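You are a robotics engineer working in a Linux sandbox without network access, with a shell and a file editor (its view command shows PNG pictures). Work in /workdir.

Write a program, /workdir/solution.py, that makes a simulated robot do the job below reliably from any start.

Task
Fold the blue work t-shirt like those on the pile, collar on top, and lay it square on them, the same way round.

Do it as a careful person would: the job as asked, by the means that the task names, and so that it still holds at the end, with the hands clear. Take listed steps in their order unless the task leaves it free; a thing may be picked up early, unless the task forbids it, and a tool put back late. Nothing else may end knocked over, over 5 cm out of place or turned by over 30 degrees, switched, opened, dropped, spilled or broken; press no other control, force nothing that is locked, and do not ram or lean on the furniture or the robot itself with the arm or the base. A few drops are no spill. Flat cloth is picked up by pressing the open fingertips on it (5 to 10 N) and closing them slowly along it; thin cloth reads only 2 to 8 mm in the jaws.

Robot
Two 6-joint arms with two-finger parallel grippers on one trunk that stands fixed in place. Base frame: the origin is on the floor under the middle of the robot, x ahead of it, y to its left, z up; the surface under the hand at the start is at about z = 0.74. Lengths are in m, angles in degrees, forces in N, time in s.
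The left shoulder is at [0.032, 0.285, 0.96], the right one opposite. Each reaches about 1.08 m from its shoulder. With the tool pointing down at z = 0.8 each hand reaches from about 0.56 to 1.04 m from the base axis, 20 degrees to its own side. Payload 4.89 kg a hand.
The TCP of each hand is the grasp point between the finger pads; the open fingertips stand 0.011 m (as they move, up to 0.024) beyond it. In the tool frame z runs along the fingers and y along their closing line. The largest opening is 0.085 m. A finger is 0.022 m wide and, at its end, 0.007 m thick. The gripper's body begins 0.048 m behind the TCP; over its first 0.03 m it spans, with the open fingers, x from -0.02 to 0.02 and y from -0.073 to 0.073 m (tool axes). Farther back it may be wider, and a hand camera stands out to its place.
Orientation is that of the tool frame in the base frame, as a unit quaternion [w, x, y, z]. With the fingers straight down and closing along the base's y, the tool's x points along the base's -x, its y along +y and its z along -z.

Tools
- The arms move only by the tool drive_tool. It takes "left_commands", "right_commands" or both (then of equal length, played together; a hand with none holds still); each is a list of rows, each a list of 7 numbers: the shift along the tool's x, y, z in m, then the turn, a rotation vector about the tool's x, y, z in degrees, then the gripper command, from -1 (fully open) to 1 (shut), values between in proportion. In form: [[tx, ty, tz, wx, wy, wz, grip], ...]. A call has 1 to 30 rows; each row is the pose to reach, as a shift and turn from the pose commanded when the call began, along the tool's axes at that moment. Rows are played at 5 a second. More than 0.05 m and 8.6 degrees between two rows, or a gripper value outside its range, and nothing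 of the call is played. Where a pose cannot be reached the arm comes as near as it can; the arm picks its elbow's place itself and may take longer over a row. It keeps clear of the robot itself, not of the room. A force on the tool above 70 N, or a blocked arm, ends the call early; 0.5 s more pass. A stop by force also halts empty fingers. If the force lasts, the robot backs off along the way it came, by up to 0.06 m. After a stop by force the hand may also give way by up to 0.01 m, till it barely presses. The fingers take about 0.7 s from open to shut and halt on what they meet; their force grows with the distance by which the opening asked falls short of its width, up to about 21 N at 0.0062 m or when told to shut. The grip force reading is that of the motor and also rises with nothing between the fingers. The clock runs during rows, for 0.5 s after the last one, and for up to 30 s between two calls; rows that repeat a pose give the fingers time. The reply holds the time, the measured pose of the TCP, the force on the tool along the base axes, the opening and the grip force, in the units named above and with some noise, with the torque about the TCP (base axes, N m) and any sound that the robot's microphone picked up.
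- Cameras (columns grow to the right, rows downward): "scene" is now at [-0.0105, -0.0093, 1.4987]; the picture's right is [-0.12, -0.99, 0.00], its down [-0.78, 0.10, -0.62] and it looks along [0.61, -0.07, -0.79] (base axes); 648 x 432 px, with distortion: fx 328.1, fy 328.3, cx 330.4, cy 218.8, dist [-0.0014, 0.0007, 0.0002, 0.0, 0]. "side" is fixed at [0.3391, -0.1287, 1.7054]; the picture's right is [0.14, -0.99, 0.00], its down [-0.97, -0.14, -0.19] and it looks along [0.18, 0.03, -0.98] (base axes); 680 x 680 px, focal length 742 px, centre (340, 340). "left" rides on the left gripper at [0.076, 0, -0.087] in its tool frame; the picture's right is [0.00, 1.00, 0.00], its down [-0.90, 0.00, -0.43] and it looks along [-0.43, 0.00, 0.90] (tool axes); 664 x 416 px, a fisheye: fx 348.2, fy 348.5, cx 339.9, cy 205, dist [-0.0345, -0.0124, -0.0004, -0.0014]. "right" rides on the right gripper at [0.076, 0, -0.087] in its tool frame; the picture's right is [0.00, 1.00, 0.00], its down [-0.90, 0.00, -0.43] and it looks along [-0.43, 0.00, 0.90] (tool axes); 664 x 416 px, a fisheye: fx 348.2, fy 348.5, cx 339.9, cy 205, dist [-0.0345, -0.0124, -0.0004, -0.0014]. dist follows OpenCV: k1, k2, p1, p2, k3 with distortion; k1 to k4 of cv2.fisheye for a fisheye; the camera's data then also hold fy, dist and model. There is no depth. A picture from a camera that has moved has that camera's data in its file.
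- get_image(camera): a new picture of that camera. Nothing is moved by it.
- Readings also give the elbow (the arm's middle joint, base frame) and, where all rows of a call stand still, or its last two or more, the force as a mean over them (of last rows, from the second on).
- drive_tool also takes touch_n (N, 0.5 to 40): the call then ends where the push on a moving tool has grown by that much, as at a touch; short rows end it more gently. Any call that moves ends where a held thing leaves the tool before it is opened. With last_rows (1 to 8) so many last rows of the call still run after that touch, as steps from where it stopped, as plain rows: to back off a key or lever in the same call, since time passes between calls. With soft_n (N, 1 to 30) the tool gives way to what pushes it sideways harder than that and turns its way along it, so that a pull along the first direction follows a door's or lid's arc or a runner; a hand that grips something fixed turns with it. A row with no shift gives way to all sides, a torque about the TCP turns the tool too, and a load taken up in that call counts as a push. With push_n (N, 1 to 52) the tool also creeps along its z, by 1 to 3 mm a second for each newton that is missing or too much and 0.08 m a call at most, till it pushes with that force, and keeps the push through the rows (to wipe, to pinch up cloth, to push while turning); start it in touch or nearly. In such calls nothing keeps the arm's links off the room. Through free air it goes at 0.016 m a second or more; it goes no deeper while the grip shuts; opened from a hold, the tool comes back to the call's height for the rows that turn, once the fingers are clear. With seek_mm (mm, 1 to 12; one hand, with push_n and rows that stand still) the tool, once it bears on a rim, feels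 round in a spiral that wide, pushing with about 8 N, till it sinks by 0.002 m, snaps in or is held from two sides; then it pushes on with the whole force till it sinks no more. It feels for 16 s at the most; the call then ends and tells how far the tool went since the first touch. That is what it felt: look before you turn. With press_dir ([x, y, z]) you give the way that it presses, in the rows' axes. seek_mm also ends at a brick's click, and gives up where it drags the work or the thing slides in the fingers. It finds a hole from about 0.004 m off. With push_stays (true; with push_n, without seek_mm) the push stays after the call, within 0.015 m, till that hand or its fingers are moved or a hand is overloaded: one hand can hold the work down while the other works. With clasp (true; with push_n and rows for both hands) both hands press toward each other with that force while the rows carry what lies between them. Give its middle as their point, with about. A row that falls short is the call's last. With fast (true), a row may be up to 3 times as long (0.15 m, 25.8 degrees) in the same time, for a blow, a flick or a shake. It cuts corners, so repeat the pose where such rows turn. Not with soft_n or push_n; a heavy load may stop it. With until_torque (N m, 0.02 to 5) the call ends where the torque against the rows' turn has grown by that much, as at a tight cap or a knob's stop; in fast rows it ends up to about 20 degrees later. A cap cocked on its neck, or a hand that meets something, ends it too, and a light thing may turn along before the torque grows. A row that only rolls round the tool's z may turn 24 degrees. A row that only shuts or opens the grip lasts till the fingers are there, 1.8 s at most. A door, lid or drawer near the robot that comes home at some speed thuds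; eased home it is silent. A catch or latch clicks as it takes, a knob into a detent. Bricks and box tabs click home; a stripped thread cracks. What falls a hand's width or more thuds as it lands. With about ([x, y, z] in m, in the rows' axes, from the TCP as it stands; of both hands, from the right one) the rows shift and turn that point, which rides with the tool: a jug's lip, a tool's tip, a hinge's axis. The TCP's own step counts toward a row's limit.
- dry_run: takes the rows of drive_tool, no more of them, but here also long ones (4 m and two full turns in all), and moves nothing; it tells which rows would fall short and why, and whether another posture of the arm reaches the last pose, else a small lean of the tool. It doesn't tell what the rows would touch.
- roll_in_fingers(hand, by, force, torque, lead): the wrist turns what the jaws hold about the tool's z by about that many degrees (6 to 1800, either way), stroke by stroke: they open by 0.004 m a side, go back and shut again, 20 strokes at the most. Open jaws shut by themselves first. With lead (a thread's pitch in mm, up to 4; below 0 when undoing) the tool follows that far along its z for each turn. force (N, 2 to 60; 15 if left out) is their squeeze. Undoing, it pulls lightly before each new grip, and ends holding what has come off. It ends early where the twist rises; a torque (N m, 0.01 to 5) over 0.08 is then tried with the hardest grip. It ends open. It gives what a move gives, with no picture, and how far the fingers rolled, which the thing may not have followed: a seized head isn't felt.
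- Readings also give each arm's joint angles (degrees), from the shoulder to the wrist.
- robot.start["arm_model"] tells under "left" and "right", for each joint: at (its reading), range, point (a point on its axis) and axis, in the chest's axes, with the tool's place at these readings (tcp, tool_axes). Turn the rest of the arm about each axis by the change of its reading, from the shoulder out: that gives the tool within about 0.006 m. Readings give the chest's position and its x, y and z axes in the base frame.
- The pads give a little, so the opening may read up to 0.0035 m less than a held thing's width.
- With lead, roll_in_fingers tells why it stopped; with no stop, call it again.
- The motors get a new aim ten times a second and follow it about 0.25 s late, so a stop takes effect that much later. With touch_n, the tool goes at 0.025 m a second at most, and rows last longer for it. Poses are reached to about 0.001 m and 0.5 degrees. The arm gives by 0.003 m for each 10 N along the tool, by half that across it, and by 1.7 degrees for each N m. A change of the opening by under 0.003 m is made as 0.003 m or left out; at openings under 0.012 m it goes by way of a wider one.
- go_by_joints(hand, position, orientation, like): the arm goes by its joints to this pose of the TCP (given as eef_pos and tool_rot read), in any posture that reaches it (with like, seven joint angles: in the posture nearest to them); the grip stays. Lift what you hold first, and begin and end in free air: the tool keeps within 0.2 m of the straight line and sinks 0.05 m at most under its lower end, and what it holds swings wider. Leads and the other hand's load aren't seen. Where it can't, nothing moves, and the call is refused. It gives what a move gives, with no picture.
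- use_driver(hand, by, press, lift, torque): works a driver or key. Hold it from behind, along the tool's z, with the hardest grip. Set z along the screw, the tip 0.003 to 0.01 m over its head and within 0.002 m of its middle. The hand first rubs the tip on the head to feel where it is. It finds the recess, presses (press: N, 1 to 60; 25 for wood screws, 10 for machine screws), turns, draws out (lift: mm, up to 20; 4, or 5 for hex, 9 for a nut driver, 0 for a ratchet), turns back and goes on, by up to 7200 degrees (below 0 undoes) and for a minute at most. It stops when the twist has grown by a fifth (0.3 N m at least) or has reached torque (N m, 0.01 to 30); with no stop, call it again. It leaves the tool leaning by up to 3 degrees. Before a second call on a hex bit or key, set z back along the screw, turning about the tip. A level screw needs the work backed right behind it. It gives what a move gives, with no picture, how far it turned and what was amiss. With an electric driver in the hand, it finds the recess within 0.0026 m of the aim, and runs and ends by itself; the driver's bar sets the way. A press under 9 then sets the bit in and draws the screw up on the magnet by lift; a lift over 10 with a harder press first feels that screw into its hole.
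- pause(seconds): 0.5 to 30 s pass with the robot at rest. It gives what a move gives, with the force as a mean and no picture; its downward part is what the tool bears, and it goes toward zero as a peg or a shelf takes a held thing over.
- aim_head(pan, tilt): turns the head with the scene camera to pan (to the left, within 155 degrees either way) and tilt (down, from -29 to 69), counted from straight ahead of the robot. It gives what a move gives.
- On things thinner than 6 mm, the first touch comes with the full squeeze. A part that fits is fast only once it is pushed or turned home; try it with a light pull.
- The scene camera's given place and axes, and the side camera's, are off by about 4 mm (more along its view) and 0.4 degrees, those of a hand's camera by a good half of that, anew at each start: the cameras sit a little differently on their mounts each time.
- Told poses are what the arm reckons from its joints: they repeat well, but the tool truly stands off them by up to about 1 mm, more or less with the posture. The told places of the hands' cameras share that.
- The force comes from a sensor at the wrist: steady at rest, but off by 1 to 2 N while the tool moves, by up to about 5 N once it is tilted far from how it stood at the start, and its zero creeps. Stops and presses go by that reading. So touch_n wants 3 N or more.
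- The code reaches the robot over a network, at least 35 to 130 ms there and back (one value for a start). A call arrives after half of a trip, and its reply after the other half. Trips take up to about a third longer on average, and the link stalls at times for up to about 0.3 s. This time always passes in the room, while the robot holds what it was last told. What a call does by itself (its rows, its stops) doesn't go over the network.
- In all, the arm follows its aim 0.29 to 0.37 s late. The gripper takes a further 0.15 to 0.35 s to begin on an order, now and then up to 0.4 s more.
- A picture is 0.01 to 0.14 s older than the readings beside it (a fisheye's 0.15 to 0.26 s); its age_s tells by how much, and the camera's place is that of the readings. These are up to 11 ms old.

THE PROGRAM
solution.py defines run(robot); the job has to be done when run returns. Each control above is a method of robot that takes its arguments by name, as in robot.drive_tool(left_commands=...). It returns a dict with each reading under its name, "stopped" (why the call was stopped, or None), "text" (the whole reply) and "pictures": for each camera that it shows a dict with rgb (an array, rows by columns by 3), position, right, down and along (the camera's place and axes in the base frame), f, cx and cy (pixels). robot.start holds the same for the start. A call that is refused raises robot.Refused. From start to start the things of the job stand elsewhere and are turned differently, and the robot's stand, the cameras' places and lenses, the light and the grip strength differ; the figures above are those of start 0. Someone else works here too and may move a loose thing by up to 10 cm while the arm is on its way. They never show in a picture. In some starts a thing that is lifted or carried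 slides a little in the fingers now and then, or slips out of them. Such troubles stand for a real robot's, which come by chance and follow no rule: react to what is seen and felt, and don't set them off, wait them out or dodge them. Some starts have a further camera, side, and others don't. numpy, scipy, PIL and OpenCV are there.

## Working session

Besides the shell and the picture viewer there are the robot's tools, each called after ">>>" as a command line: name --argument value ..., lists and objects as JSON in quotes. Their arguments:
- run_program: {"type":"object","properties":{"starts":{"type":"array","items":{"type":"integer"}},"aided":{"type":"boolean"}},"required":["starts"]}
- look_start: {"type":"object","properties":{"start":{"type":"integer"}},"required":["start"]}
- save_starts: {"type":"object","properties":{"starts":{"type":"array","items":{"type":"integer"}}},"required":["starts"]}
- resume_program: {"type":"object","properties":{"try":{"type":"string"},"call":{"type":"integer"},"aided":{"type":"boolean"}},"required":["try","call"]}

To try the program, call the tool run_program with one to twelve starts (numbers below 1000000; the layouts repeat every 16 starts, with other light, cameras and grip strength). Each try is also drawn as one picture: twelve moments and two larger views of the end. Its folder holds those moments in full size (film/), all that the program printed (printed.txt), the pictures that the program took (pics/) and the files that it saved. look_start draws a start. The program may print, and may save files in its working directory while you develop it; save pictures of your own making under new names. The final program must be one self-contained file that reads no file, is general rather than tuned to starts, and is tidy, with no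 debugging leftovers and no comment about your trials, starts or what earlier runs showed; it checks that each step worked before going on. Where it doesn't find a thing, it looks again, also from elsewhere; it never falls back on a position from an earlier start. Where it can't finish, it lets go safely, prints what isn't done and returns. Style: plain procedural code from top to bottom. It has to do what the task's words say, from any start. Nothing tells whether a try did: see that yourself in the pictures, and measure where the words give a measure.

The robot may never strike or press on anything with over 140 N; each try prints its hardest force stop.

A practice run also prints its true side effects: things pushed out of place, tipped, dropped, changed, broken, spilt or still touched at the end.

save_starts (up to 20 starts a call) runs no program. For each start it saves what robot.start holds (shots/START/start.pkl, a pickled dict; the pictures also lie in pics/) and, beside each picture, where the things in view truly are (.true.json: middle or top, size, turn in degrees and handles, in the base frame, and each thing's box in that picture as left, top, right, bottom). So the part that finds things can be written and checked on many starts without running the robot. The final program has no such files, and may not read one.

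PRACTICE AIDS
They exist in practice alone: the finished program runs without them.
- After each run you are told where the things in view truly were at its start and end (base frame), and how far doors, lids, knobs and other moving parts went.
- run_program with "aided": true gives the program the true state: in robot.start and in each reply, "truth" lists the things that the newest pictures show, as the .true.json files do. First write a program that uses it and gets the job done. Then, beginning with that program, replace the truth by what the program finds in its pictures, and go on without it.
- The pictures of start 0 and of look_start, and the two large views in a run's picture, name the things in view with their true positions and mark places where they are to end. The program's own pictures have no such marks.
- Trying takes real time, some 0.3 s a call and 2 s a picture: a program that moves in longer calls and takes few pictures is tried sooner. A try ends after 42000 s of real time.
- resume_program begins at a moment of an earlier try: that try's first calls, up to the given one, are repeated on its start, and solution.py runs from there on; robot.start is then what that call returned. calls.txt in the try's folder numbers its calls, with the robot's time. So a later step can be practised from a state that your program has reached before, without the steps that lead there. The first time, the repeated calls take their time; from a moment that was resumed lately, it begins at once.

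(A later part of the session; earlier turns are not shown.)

View /workdir/v/m0.png

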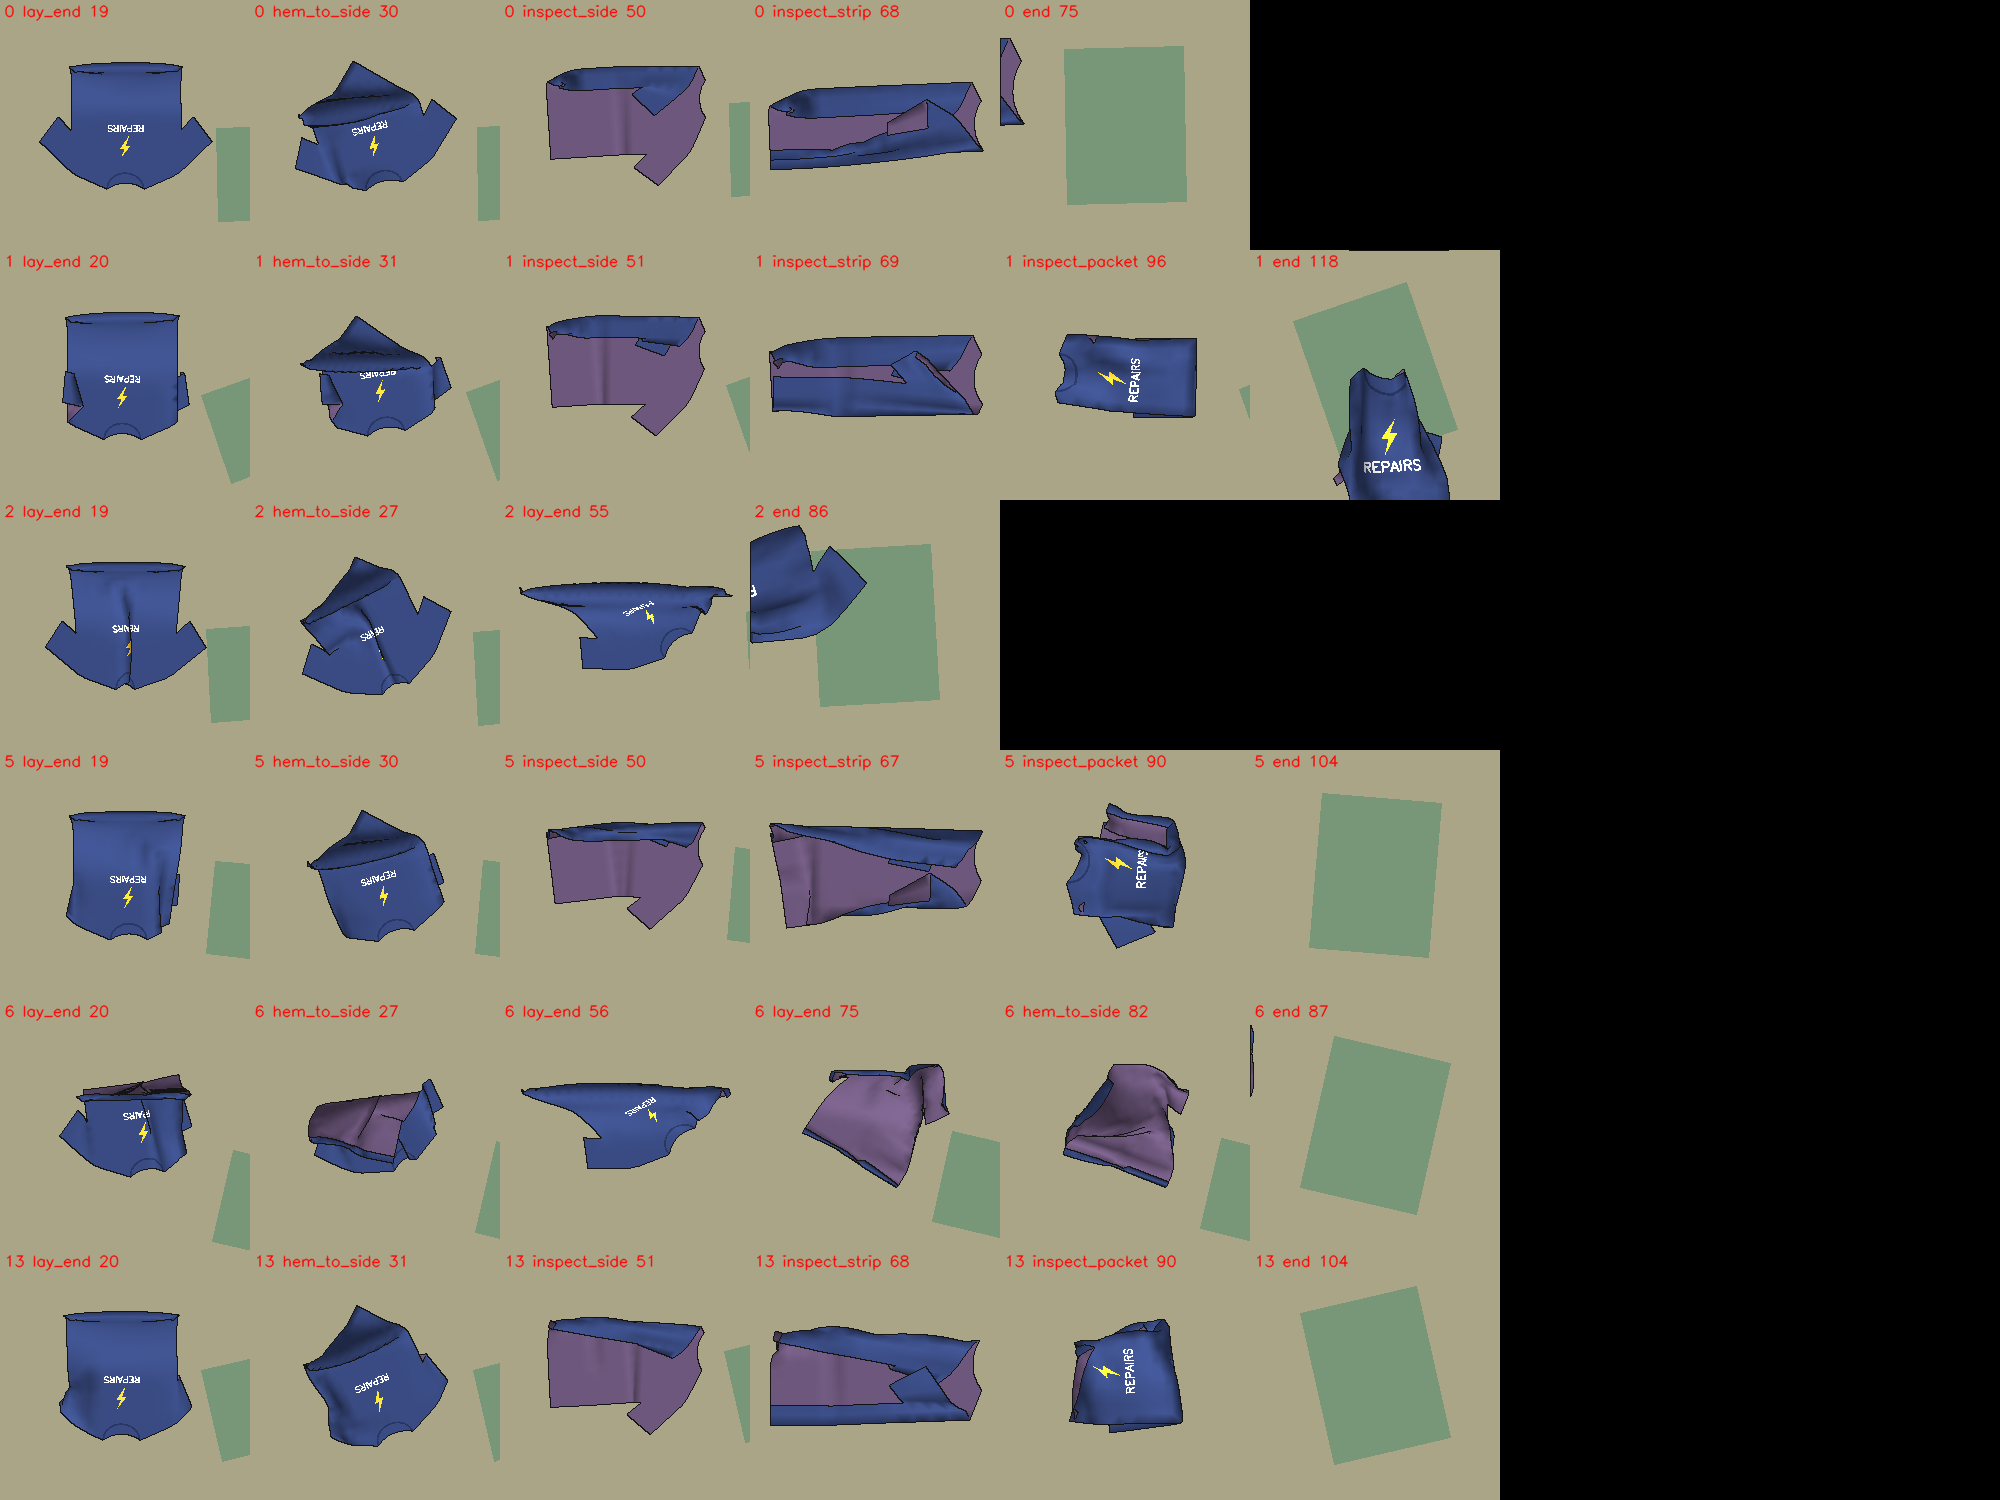

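```bash
cd /workdir; for k in 0 5 1; do grep -v "pic \|truth" /tmp/s$k/log.txt | sed -n '/^side/,$p' | cut -c1-250; echo; done
```

```text
side [0.742, -0.27, 91.525] faults [-0.015, 0.008, 0.006] face False
t=52.7 n=9 real=1 | l [0.51  0.35  0.882] F[0.0, 0.0, 0.0] w=0.045 | r [ 0.401 -0.083  0.882] F[0.0, 0.0, 0.0] w=0.045
target right [0.402, -0.083] [1.0, 0.027] 0.03 -> [0.417, -0.081] [0.998, 0.067]
target left [0.51, 0.35] [0.726, -0.688] 0.03 -> [0.521, 0.338] [0.744, -0.669]
t=54.8 n=5 real=0 | l [0.521 0.338 0.762] F[0.0, 0.0, 0.0] w=0.04 | r [ 0.417 -0.081  0.762] F[0.0, 0.0, 0.0] w=0.04
t=56.4 n=2 real=0 | l [0.521 0.338 0.764] F[0.1, -0.0, 0.2] w=0.004 | r [ 0.417 -0.081  0.764] F[0.2, -0.1, 0.1] w=0.004
t=58.1 n=5 real=0 | l [0.397 0.341 0.779] F[0.2, 0.0, 0.1] w=0.004 | r [ 0.294 -0.091  0.779] F[0.3, -0.0, -0.1] w=0.004
far fold [0.736, 0.06] 92.129 fit [0.618, -0.273, 91.525] reach {'left': np.float64(0.045792271298202125), 'right': np.float64(0.1652194932482322)}
t=63.8 n=18 real=1 | l [0.489 0.344 0.78 ] F[0.5, -0.3, 0.9] w=0.004 | r [ 0.624 -0.078  0.78 ] F[-0.1, 0.0, -0.0] w=0.004
t=65.4 n=3 real=0 | l [0.489 0.344 0.82 ] F[0.0, 0.0, 0.0] w=0.03 | r [ 0.624 -0.078  0.82 ] F[0.0, 0.0, 0.0] w=0.03
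t=67.9 n=9 real=1 | l [0.584 0.346 1.01 ] F[0.0, 0.0, 0.0] w=0.085 | r [ 0.601 -0.114  1.01 ] F[0.0, 0.0, 0.0] w=0.085
strip side 1 [(0.07, 0.063), (0.12, 0.07), (0.16, 0.075), (0.21, 0.08), (0.25, 0.083), (0.42, 0.089), (0.46, 0.09), (0.49, 0.09), (0.53, 0.09), (0.56, 0.09), (0.6, 0.091)]
strip side -1 [(0.07, -0.146), (0.12, -0.145), (0.16, -0.145), (0.21, -0.145), (0.25, -0.145), (0.3, -0.145), (0.5, -0.148), (0.54, -0.148), (0.58, -0.139)]
strip [0.644, -0.265, 93.352] length 0.642 width 0.228
t=71.4 n=10 real=1 | l [ 0.536 -0.253  0.883] F[0.0, 0.0, 0.0] w=0.045 | r [ 0.752 -0.251  0.884] F[0.0, 0.0, 0.0] w=0.045
target left [0.536, -0.256] [-0.058, 0.998] 0 ->
target right [0.751, -0.244] [-0.058, 0.998] 0 -> [0.744, -0.225] [-0.058, 0.998]
TROUBLE the chest was not folded
t=75.2 n=13 real=1 | l [0.42 0.62 1.05] F[0.0, 0.0, 0.0] w=0.045 | r [ 0.42 -0.4   1.05] F[0.0, 0.0, 0.0] w=0.045

side [0.738, -0.224, 91.554] faults [-0.045, 0.027, 0.006] face False
t=52.8 n=9 real=0 | l [0.516 0.368 0.882] F[0.0, 0.0, 0.0] w=0.045 | r [ 0.417 -0.014  0.882] F[0.0, 0.0, 0.0] w=0.045
target right [0.417, -0.014] [1.0, 0.027] 0.03 -> [0.431, -0.011] [1.0, 0.014]
target left [0.516, 0.368] [0.726, -0.688] 0.03 -> [0.528, 0.357] [0.775, -0.632]
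t=54.9 n=5 real=0 | l [0.528 0.357 0.762] F[0.0, 0.0, 0.0] w=0.04 | r [ 0.431 -0.011  0.762] F[0.0, 0.0, 0.0] w=0.04
t=56.4 n=2 real=0 | l [0.528 0.357 0.764] F[0.1, 0.0, 0.2] w=0.004 | r [ 0.431 -0.011  0.764] F[0.3, -0.2, 0.1] w=0.004
t=58.2 n=5 real=0 | l [0.408 0.359 0.779] F[0.3, -0.0, 0.2] w=0.004 | r [ 0.311 -0.02   0.779] F[0.5, 0.0, -0.1] w=0.004
far fold [0.718, 0.105] 88.234 fit [0.618, -0.228, 91.554] reach {'left': np.float64(0.03577766776597807), 'right': np.float64(0.12045871537255504)}
t=62.7 n=12 real=1 | l [0.479 0.357 0.78 ] F[-0.3, 0.2, 0.1] w=0.004 | r [ 0.552 -0.028  0.78 ] F[-0.1, 0.1, 0.0] w=0.004
t=64.3 n=3 real=0 | l [0.479 0.357 0.82 ] F[0.0, 0.0, 0.0] w=0.03 | r [ 0.552 -0.028  0.82 ] F[0.0, 0.0, 0.0] w=0.03
t=66.8 n=9 real=1 | l [0.586 0.394 1.01 ] F[0.0, 0.0, 0.0] w=0.085 | r [ 0.571 -0.066  1.01 ] F[0.0, 0.0, 0.0] w=0.085
strip side 1 [(0.07, 0.102), (0.12, 0.103), (0.16, 0.103), (0.21, 0.104), (0.25, 0.114), (0.48, 0.162), (0.52, 0.169), (0.55, 0.166), (0.59, 0.172)]
strip side -1 [(0.07, -0.134), (0.12, -0.134), (0.16, -0.135), (0.21, -0.135), (0.25, -0.135), (0.3, -0.135), (0.5, -0.137), (0.54, -0.143), (0.58, -0.147)]
strip [0.59, -0.207, 91.985] length 0.606 width 0.27
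t=70.3 n=10 real=0 | l [ 0.482 -0.192  0.883] F[0.0, 0.0, 0.0] w=0.045 | r [ 0.698 -0.192  0.883] F[0.0, 0.0, 0.0] w=0.045
target left [0.482, -0.196] [-0.035, 0.999] 0 -> [0.483, -0.164] [-0.035, 0.999]
target right [0.698, -0.189] [-0.035, 0.999] 0 -> [0.694, -0.196] [-0.035, 0.999]
t=72.4 n=5 real=0 | l [ 0.483 -0.164  0.762] F[0.0, 0.0, 0.0] w=0.036 | r [ 0.694 -0.204  0.764] F[0.0, 0.0, 0.0] w=0.036
t=73.9 n=2 real=0 | l [ 0.483 -0.164  0.764] F[0.9, -0.0, -0.1] w=0.004 | r [ 0.695 -0.204  0.767] F[-0.8, 0.5, 0.2] w=0.004
chest [0.589, -0.18] 0.222 pull 0.08 [np.float64(0.08), np.float64(0.1), np.float64(0.12000000000000001), np.float64(0.13999999999999999), np.float64(0.16), np.float64(0.18), np.float64(0.19999999999999998), np.float64(0.22), np.float64(0.24), np.flo
t=78.8 n=21 real=2 | l [0.462 0.314 0.844] F[1.3, -0.7, -0.2] w=0.004 | r [0.679 0.279 0.844] F[-1.1, 0.4, 0.1] w=0.004
t=80.6 n=5 real=1 | l [0.459 0.422 0.778] F[1.2, -0.6, 0.1] w=0.004 | r [0.67  0.379 0.775] F[-2.0, 0.6, 3.7] w=0.004
t=82.2 n=3 real=0 | l [0.459 0.422 0.818] F[0.0, 0.0, 0.0] w=0.03 | r [0.67  0.379 0.815] F[0.0, 0.0, 0.0] w=0.03
t=85.5 n=13 real=1 | l [0.459 0.422 0.818] F[0.0, 0.0, 0.0] w=0.03 | r [ 0.42 -0.4   1.05] F[0.0, 0.0, 0.0] w=0.045
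t=89.4 n=16 real=0 | l [0.576 0.192 1.1  ] F[0.0, 0.0, 0.0] w=0.085 | r [ 0.42 -0.4   1.05] F[0.0, 0.0, 0.0] w=0.045
packet [0.575, 0.297, 92.897] [0.573, 0.262, 91.985] length 0.344 width 0.373
t=91.1 n=4 real=0 | l [0.576 0.192 1.1  ] F[0.0, 0.0, 0.0] w=0.085 | r [ 0.369 -0.464  1.14 ] F[0.0, 0.0, 0.0] w=0.085
pile seen [0.535, -0.478, -4.916] 0.29 [([0.538, -0.479], np.float64(-5.0))]
t=95.2 n=14 real=0 | l [0.429 0.345 0.882] F[0.0, 0.0, 0.0] w=0.045 | r [0.706 0.353 0.884] F[0.0, 0.0, 0.0] w=0.045
target left [0.429, 0.345] [0.999, 0.051] 0 -> [0.412, 0.344] [0.999, 0.051]
target right [0.715, 0.359] [-0.999, -0.051] 0 -> [0.735, 0.366] [-0.999, -0.051]
t=97.4 n=5 real=0 | l [0.412 0.344 0.762] F[0.0, 0.0, 0.0] w=0.04 | r [0.722 0.359 0.763] F[0.0, 0.0, 0.0] w=0.04
t=98.9 n=2 real=0 | l [0.412 0.344 0.764] F[0.0, -0.0, 0.1] w=0.004 | r [0.721 0.358 0.766] F[0.0, 0.0, 0.0] w=0.0
TROUBLE the shirt was not laid on the pile
t=100.2 n=1 real=0 | l [0.412 0.344 0.764] F[0.0, 0.0, 0.0] w=0.045 | r [0.721 0.358 0.766] F[0.0, 0.0, 0.0] w=0.045
t=103.6 n=13 real=1 | l [0.42 0.62 1.05] F[0.0, 0.0, 0.0] w=0.045 | r [ 0.42 -0.4   1.05] F[0.0, 0.0, 0.0] w=0.045

side [0.738, 0.048, 91.225] faults [-0.031, 0.013, 0.005] face False
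t=53.8 n=9 real=1 | l [0.515 0.654 0.882] F[0.0, 0.0, 0.0] w=0.045 | r [0.405 0.241 0.882] F[0.0, 0.0, 0.0] w=0.045
target right [0.405, 0.241] [1.0, 0.021] 0.03 -> [0.417, 0.241] [0.997, 0.079]
target left [0.515, 0.654] [0.722, -0.692] 0.03 -> [0.527, 0.642] [0.737, -0.676]
t=56.0 n=5 real=0 | l [0.527 0.642 0.762] F[0.0, 0.0, 0.0] w=0.04 | r [0.417 0.241 0.762] F[0.0, 0.0, 0.0] w=0.04
t=57.5 n=2 real=0 | l [0.527 0.642 0.764] F[0.1, -0.0, 0.1] w=0.004 | r [0.417 0.241 0.764] F[0.2, -0.2, 0.1] w=0.004
t=59.2 n=5 real=0 | l [0.405 0.646 0.779] F[0.4, -0.1, 0.3] w=0.004 | r [0.294 0.226 0.779] F[0.5, 0.0, -0.1] w=0.004
far fold [0.756, 0.378] 89.733 fit [0.616, 0.045, 91.225] reach {'left': np.float64(0.07021437055517893), 'right': np.float64(0.1782310484540957)}
t=64.9 n=18 real=1 | l [0.546 0.645 0.78 ] F[0.5, -0.2, 0.6] w=0.004 | r [0.652 0.231 0.78 ] F[0.0, 0.2, 0.5] w=0.004
t=66.5 n=3 real=0 | l [0.546 0.645 0.82 ] F[0.0, 0.0, 0.0] w=0.03 | r [0.652 0.231 0.82 ] F[0.0, 0.0, 0.0] w=0.03
t=69.0 n=9 real=1 | l [0.616 0.665 1.01 ] F[0.0, 0.0, 0.0] w=0.085 | r [0.614 0.205 1.01 ] F[0.0, 0.0, 0.0] w=0.085
strip side 1 [(0.07, 0.097), (0.12, 0.095), (0.16, 0.096), (0.21, 0.096), (0.25, 0.097), (0.43, 0.107), (0.47, 0.104), (0.5, 0.1), (0.54, 0.096), (0.58, 0.094)]
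strip side -1 [(0.07, -0.142), (0.12, -0.14), (0.16, -0.14), (0.21, -0.139), (0.25, -0.139), (0.3, -0.138), (0.49, -0.131), (0.53, -0.128), (0.56, -0.122), (0.6, -0.114)]
strip [0.638, 0.058, 90.72] length 0.631 width 0.231
t=73.8 n=16 real=0 | l [0.53  0.075 0.883] F[0.0, 0.0, 0.0] w=0.045 | r [0.746 0.074 0.882] F[0.0, 0.0, 0.0] w=0.045
target left [0.53, 0.071] [-0.013, 1.0] 0 -> [0.532, 0.074] [-0.013, 1.0]
target right [0.746, 0.074] [-0.013, 1.0] 0 -> [0.744, 0.089] [-0.013, 1.0]
t=76.1 n=6 real=0 | l [0.532 0.074 0.762] F[0.0, 0.0, 0.0] w=0.036 | r [0.744 0.081 0.764] F[0.0, 0.0, 0.0] w=0.036
t=77.6 n=2 real=0 | l [0.532 0.074 0.764] F[1.2, 0.2, -0.0] w=0.004 | r [0.744 0.081 0.767] F[-1.2, 0.0, 0.1] w=0.004
chest [0.638, 0.082] 0.22 pull 0.42 [np.float64(0.42000000000000004)] room 0.429
t=83.5 n=26 real=2 | l [0.529 0.008 1.083] F[1.8, 0.1, -0.3] w=0.004 | r [0.751 0.021 1.083] F[-1.8, -0.1, -0.3] w=0.004
t=87.2 n=15 real=1 | l [0.525 0.339 0.778] F[2.2, -0.3, 0.5] w=0.004 | r [0.735 0.343 0.774] F[-1.8, -0.4, 1.0] w=0.004
t=88.8 n=3 real=1 | l [0.525 0.339 0.818] F[0.0, 0.0, 0.0] w=0.03 | r [0.735 0.343 0.814] F[0.0, 0.0, 0.0] w=0.03
t=92.1 n=13 real=1 | l [0.525 0.339 0.818] F[0.0, 0.0, 0.0] w=0.03 | r [ 0.42 -0.4   1.05] F[0.0, 0.0, 0.0] w=0.045
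t=96.0 n=16 real=1 | l [0.637 0.129 1.1  ] F[0.0, 0.0, 0.0] w=0.085 | r [ 0.42 -0.4   1.05] F[0.0, 0.0, 0.0] w=0.045
packet [0.639, 0.288, 88.218] [0.636, 0.199, 90.72] length 0.406 width 0.243
t=98.0 n=5 real=1 | l [0.637 0.129 1.1  ] F[0.0, 0.0, 0.0] w=0.085 | r [ 0.304 -0.296  1.14 ] F[0.0, 0.0, 0.0] w=0.085
pile seen [0.464, -0.242, 19.0] 0.291 [([0.465, -0.241], np.float64(19.0))]
t=101.7 n=12 real=1 | l [0.495 0.279 0.882] F[0.0, 0.0, 0.0] w=0.045 | r [0.781 0.256 0.884] F[0.0, 0.0, 0.0] w=0.045
target left [0.495, 0.279] [1.0, -0.031] 0 -> [0.54, 0.277] [1.0, -0.031]
target right [0.781, 0.27] [-1.0, 0.031] 0 -> [0.736, 0.267] [-1.0, 0.031]
t=104.0 n=6 real=1 | l [0.54  0.277 0.762] F[0.0, 0.0, 0.0] w=0.04 | r [0.736 0.256 0.764] F[0.0, 0.0, 0.0] w=0.04
t=105.5 n=2 real=0 | l [0.54  0.277 0.764] F[1.6, -0.2, -0.0] w=0.004 | r [0.736 0.255 0.767] F[-1.5, 0.1, -0.2] w=0.004
waist grip [0.632, 0.072] -2.953 0.196 {'left': 91.1710125510977, 'right': 91.1710125510977} 0.187
t=112.2 n=30 real=2 | l [ 0.256 -0.178  1.031] F[1.1, -1.9, -0.5] w=0.004 | r [ 0.345 -0.363  1.032] F[-1.1, 1.9, -0.5] w=0.004
t=114.0 n=5 real=1 | l [ 0.225 -0.209  1.031] F[1.1, -2.5, -0.5] w=0.004 | r [ 0.294 -0.408  1.032] F[-1.1, 2.5, -0.5] w=0.004
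TROUBLE a place is out of reach
t=115.3 n=1 real=0 | l [ 0.225 -0.209  1.031] F[0.0, 0.0, 0.0] w=0.045 | r [ 0.294 -0.408  1.032] F[0.0, 0.0, 0.0] w=0.045
t=118.4 n=12 real=1 | l [0.42 0.62 1.05] F[0.0, 0.0, 0.0] w=0.045 | r [ 0.42 -0.4   1.05] F[0.0, 0.0, 0.0] w=0.045
```

```bash
cd /workdir; cat sim/e5.py; cat sim/rig.py; sed -n '/def flat/,/def view/p' sim/cloth.py | head -60
```

```text
from ex import *
import sys
def ideal(r):
    c=r.c; a,d=c.U[:,0].copy(),c.U[:,1]; z=np.full(len(a),T+0.0013); h=0.14
    for s in (1,-1):
        m=s*a>h; z[m]+=0.003+0.003*(s<0)*np.clip((np.abs(c.U[m,0])-0.17)/0.04,0,1); a[m]=s*2*h-a[m]
    c.X[:,0]=0.64-d; c.X[:,1]=a; c.X[:,2]=z; c.V[:]=0; r.wait(1.5)
def chest(r,yaw=0,L=0.362):
    r.take(P(0.105,0.034),P(-0.105,0.034),(yaw,yaw),0.036); sp=r.span()+0.004
    for d,z in ((0.06,0.025),(0.2,0.14),(L,0.29),(L+0.06,0.27)): r.line(P(0,d),T+z,sp)
    for d,z in ((L+0.2,0.13),(2*L-0.07,0.035),(2*L-0.045,0.015)): r.line(P(0,d),T+z,sp,speed=0.15)
    r.release(); r.wait(0.5)
def box(r):
    X=r.c.X; return X[:,0].min(),X[:,0].max(),*np.percentile(X[:,1],[1,99])
def alpha(r,up,yaw):
    x0,x1,y0,y1=box(r); xh=r.c.point((0,0.64))[0]; r.pile=np.array([x1-0.181,y0-0.143-0.12,180]); r.c.pile(r.pile)
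    r.take([x1-0.018,y0+0.018],[xh+0.016,y0+0.018],(yaw,yaw)); sp=r.span()+0.005; x=(x1+xh)/2
    for y,z in ((y0+0.01,0.03),(y0-0.07,up),(r.pile[1]-0.04,up),(r.pile[1]-0.128,0.065),(r.pile[1]-0.128,0.05)): r.line(np.array([x,y]),T+z,sp,0,0.15)
    r.release()
def gamma(r,yaw):
    x0,x1,y0,y1=box(r); xh=r.c.point((0,0.64))[0]+0.016; r.pile=np.array([x1-0.181,-0.6,180]); r.c.pile(r.pile); L=x1-xh
    r.take([xh,y1-0.016],[xh,y0+0.016],(yaw,yaw)); sp=r.span()+0.008; near=r.pile[0]+0.181
    for x,y,z in ((xh+0.02,0,0.03),(xh+0.2,0,0.23),(xh+0.22,0,0.33),(near,-0.6,0.33)): r.line(np.array([x,y]),T+z,sp)
    r.wait(1); r.snap('hang','side',0.55)
    for x,z in ((near,L+0.005),(near-0.1,L-0.09),(near-L+0.04,0.05),(near-L,0.012)): r.line(np.array([x,-0.6]),0.779+z,sp,speed=0.15)
    r.release()
def E(k):
    seed,mode=k; r=Ex(seed,False); ideal(r); r.snap('strip'); chest(r); r.snap('chest',size=0.55)
    if mode<2: alpha(r,0.13,90*mode)
    else: gamma(r,90*(mode-2))
    r.done(); r.snap('end','side',0.55); return r.film,f'{k} {score(r)}'
if __name__=='__main__':
    out=batch(E,[(s,m) for m in range(4) for s in range(4)],-1,'/tmp/x.png')
    f=[o[0][1] for o in out[:4]]+[o[0][2] for o in out[8:12]]+[o[0][-2] for o in out]; sheet([i[0] for i in f],8,labels=[i[1] for i in f])
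"""Two bare pinching points, without arms."""
import numpy as np
from cloth import *
H=('left','right')
class Rig:
    def __init__(s,**k): s.c=Cloth(**k); s.grips={}; s.pos={}; s.yaw={}; s.t=0
    def sync(s): s.c.set_pins([(k,w) for h in s.grips for k,w,_ in s.grips[h]])
    def goals(s,pos,yaw,squeeze={}):
        out=[]
        for h in s.grips:
            a=np.radians(yaw[h]); R=np.array([[np.cos(a),-np.sin(a),0],[np.sin(a),np.cos(a),0],[0,0,1]])
            out+=[pos[h]+R@(l[0]+(l[1]-l[0])*squeeze.get(h,1)) for _,_,l in s.grips[h]]
        return np.array(out)
    def pinch(s,targets,width=0.04,floor=T):
        for h,(xy,yaw) in targets.items():
            s.grips[h]=grab(s.c,np.array([*xy[:2],floor]),yaw,width); s.pos[h]=np.array([*xy[:2],floor]); s.yaw[h]=yaw
        s.sync()
        for q in np.linspace(0,1,16)[1:]: s.c.advance(10,s.goals(s.pos,s.yaw,{h:q for h in targets}))
        s.t+=0.6
    def release(s,*hands,wait=0.6):
        for h in hands or H: s.grips.pop(h,None)
        s.sync(); s.wait(wait)
    def wait(s,t):
        f=None
        for _ in range(int(t/0.04)): f=s.c.advance(10,s.goals(s.pos,s.yaw))
        s.t+=t; return f
    def go(s,speed=0.22,yaw={},until=None,**to):
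        p0,y0=dict(s.pos),dict(s.yaw); n=max([1]+[int(np.linalg.norm(np.array(to[h])-p0[h])/speed/0.04) for h in to]+[int(abs(yaw[h]-y0[h])/1.7) for h in yaw])
        for q in np.arange(1,n+1)/n:
            for h in to: s.pos[h]=p0[h]+(np.array(to[h])-p0[h])*q
            for h in yaw: s.yaw[h]=y0[h]+(yaw[h]-y0[h])*q
            f=s.c.advance(10,s.goals(s.pos,s.yaw)); s.t+=0.04
            if until and abs(f[:len(next(iter(s.grips.values()))),1].sum())>until: break
        return f
def grab(c,p,yaw,width):
    """the vertices between the two fingertips: (triangle, weights, (offset when open, offset when shut))"""
    a=np.radians(yaw); x,y=np.array([np.cos(a),np.sin(a)]),np.array([-np.sin(a),np.cos(a)]); out=[]
    if not any(-0.008<(w@c.X[c.tris[k]])[2]-p[2]<0.04 for sy in(-0.4,0,0.4) for sx in(-0.006,0.006) for k,w in c.under(p[:2]+x*sx+y*sy*width)): return out
    d=c.X-p; u,v,z=d[:,:2]@x,d[:,:2]@y,d[:,2]; far=np.maximum(np.abs(u)/0.017,np.abs(v)/(width/2+0.006))+9*((z>0.045)|(z<-0.008))
    for i in np.flatnonzero(far<=max(1,np.sort(far)[1] if np.sort(far)[1]<1.5 else far.min())):
        k,j=np.argwhere(c.tris==i)[0]; zz=max(z[i],0.0012)
        out.append((k,np.eye(3)[j],(np.array([u[i],v[i],z[i]]),np.array([u[i],np.clip(v[i]*0.2,-0.005,0.005)+np.sign(v[i])*(max(abs(v[i])-width/2,0)+min(zz,0.006)*0.7),zz+max(0,width/2-abs(v[i]))*0.85]))))
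    return out
    def flat(s,fit,face=True,z=T+0.0013):
        a=np.radians(fit[2]); t=np.array([np.cos(a),np.sin(a)]); l=np.array([-t[1],t[0]])*(1 if face else -1)
        s.X[:,:2]=np.array(fit[:2])+s.U[:,:1]*l+s.U[:,1:]*t; s.X[:,2]=z; s.V[:]=0
    def under(s,xy,pts=None):
        """the triangles (index, weights) whose plan view holds xy"""
        Q=(s.X[:,:2] if pts is None else pts)[s.tris]; e1,e2,p=Q[:,1]-Q[:,0],Q[:,2]-Q[:,0],xy-Q[:,0]
        cr=lambda a,b:a[:,0]*b[:,1]-a[:,1]*b[:,0]; den=cr(e1,e2)+1e-12; u,v=cr(p,e2)/den,cr(e1,p)/den
        return [(k,np.array([1-u[k]-v[k],u[k],v[k]])) for k in np.flatnonzero((u>=-1e-4)&(v>=-1e-4)&(u+v<=1+1e-4))]
    def point(s,uv):
        k,w=s.under(np.array(uv)*[0.999,0.999]+[0,0.0004],s.U)[0]; return w@s.X[s.tris[k]]
    def set_pins(s,pins):
        s.pins=pins; e=s.e; e['CNT'][1]=len(pins); s.still=0
        for i,(k,w) in enumerate(pins): e['AI'][3*i:3*i+3]=s.tris[k]; e['AW'][i,:3]=w; e['AP'][i,:3]=w@s.X[s.tris[k]]
    def advance(s,frames,goal=None,balls=None):
        """frames of 4 ms; the pins and balls go linearly to their goals; returns the pins' mean forces"""
        e=s.e; n=len(s.pins); nb=0 if balls is None else len(balls[0]); count=frames*s.SUB
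        if n: e['AD'][:n,:3]=(goal-e['AP'][:n,:3])/count; e['AF'][:]=0
        e['CNT'][2]=nb
        if nb: e['SP'][:nb,:3]=balls[0]; e['SD'][:nb,:3]=(balls[1]-balls[0])/count; e['SR'][:nb]=balls[2]
        if nb or (n and np.abs(e['AD'][:n]).max()>1e-6): s.still=0
        if s.still>0.3: return np.zeros((n,3))
        before=s.X.copy(); axis=int(np.ptp(s.X,axis=0).argmax()); NV,NE=e['NV'],e['NE']
        for _ in range(frames):
            margin=min(0.006,0.001+np.sqrt(e['PAR'][11])*s.DT*s.SUB*1.5); e['PAR'][:2]=(s.thick+margin)/2,s.thick+margin
            s.f['boxes'](0); lo=e['LO'][:,axis]
            e['OV'][:]=lo[:NV].argsort(); e['OE'][:]=lo[NV:NV+NE].argsort()+NV; e['OT'][:]=lo[NV+NE:].argsort()+NV+NE
            s.f['sweep'](axis); s.f['steps'](s.SUB)
        s.still=s.still+count*s.DT if np.abs(s.X-before).max()<0.004*count*s.DT else 0
        return -e['AF'][:n,:3]*s.m/s.DT**2/count
    def normals(s):
        Q=s.X[s.tris]; n=np.cross(Q[:,1]-Q[:,0],Q[:,2]-Q[:,0]); N=np.zeros_like(s.X)
        for k in range(3): np.add.at(N,s.tris[:,k],n)
        return N/(np.linalg.norm(N,axis=1,keepdims=True)+1e-12)
    def draw(s,im,u,v,inv,zb=None,marks=False):
        """rasterise into im; inv is the inverse distance (<=0: not drawn)"""
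        e=s.e; H,W=im.shape[:2]; e['PX'][:,:3]=np.stack([u,v,inv],-1); N=s.normals()
        e['AT'][:,:2]=s.U; e['AT'][:,2]=0.5+0.5*np.abs(N@np.array([-0.5,0.35,0.79]))**1.5*1.35; e['ZB'][:H*W]=0 if zb is None else zb.ravel(); e['OUT'][:H*W]=0
        s.f['raster'](W,H); o=e['OUT'][:H*W].reshape(H,W,4); m=o[...,3]!=0; q=o[m]
        i,j=(q[:,1]*1000).astype(int).clip(0,639),(q[:,0]*1000+350).astype(int).clip(0,699); front=q[:,3]<0
        col=np.where(front[:,None],TEX[i,j],(BACK if marks else BLUE)); im[m]=(col*q[:,2:3]*(1.5 if marks else 1.1)).clip(0,255)
        if marks:
            z=e['ZB'][:H*W].reshape(H,W); uv=o[...,:2]; jump=(np.abs(uv-np.roll(uv,1,0)).sum(-1)>0.02)|(np.abs(uv-np.roll(uv,1,1)).sum(-1)>0.02); im[jump]=20
        return o
    def view(s,centre,size=1.0,px=400,kind='top',bg=(170,165,135)):
```

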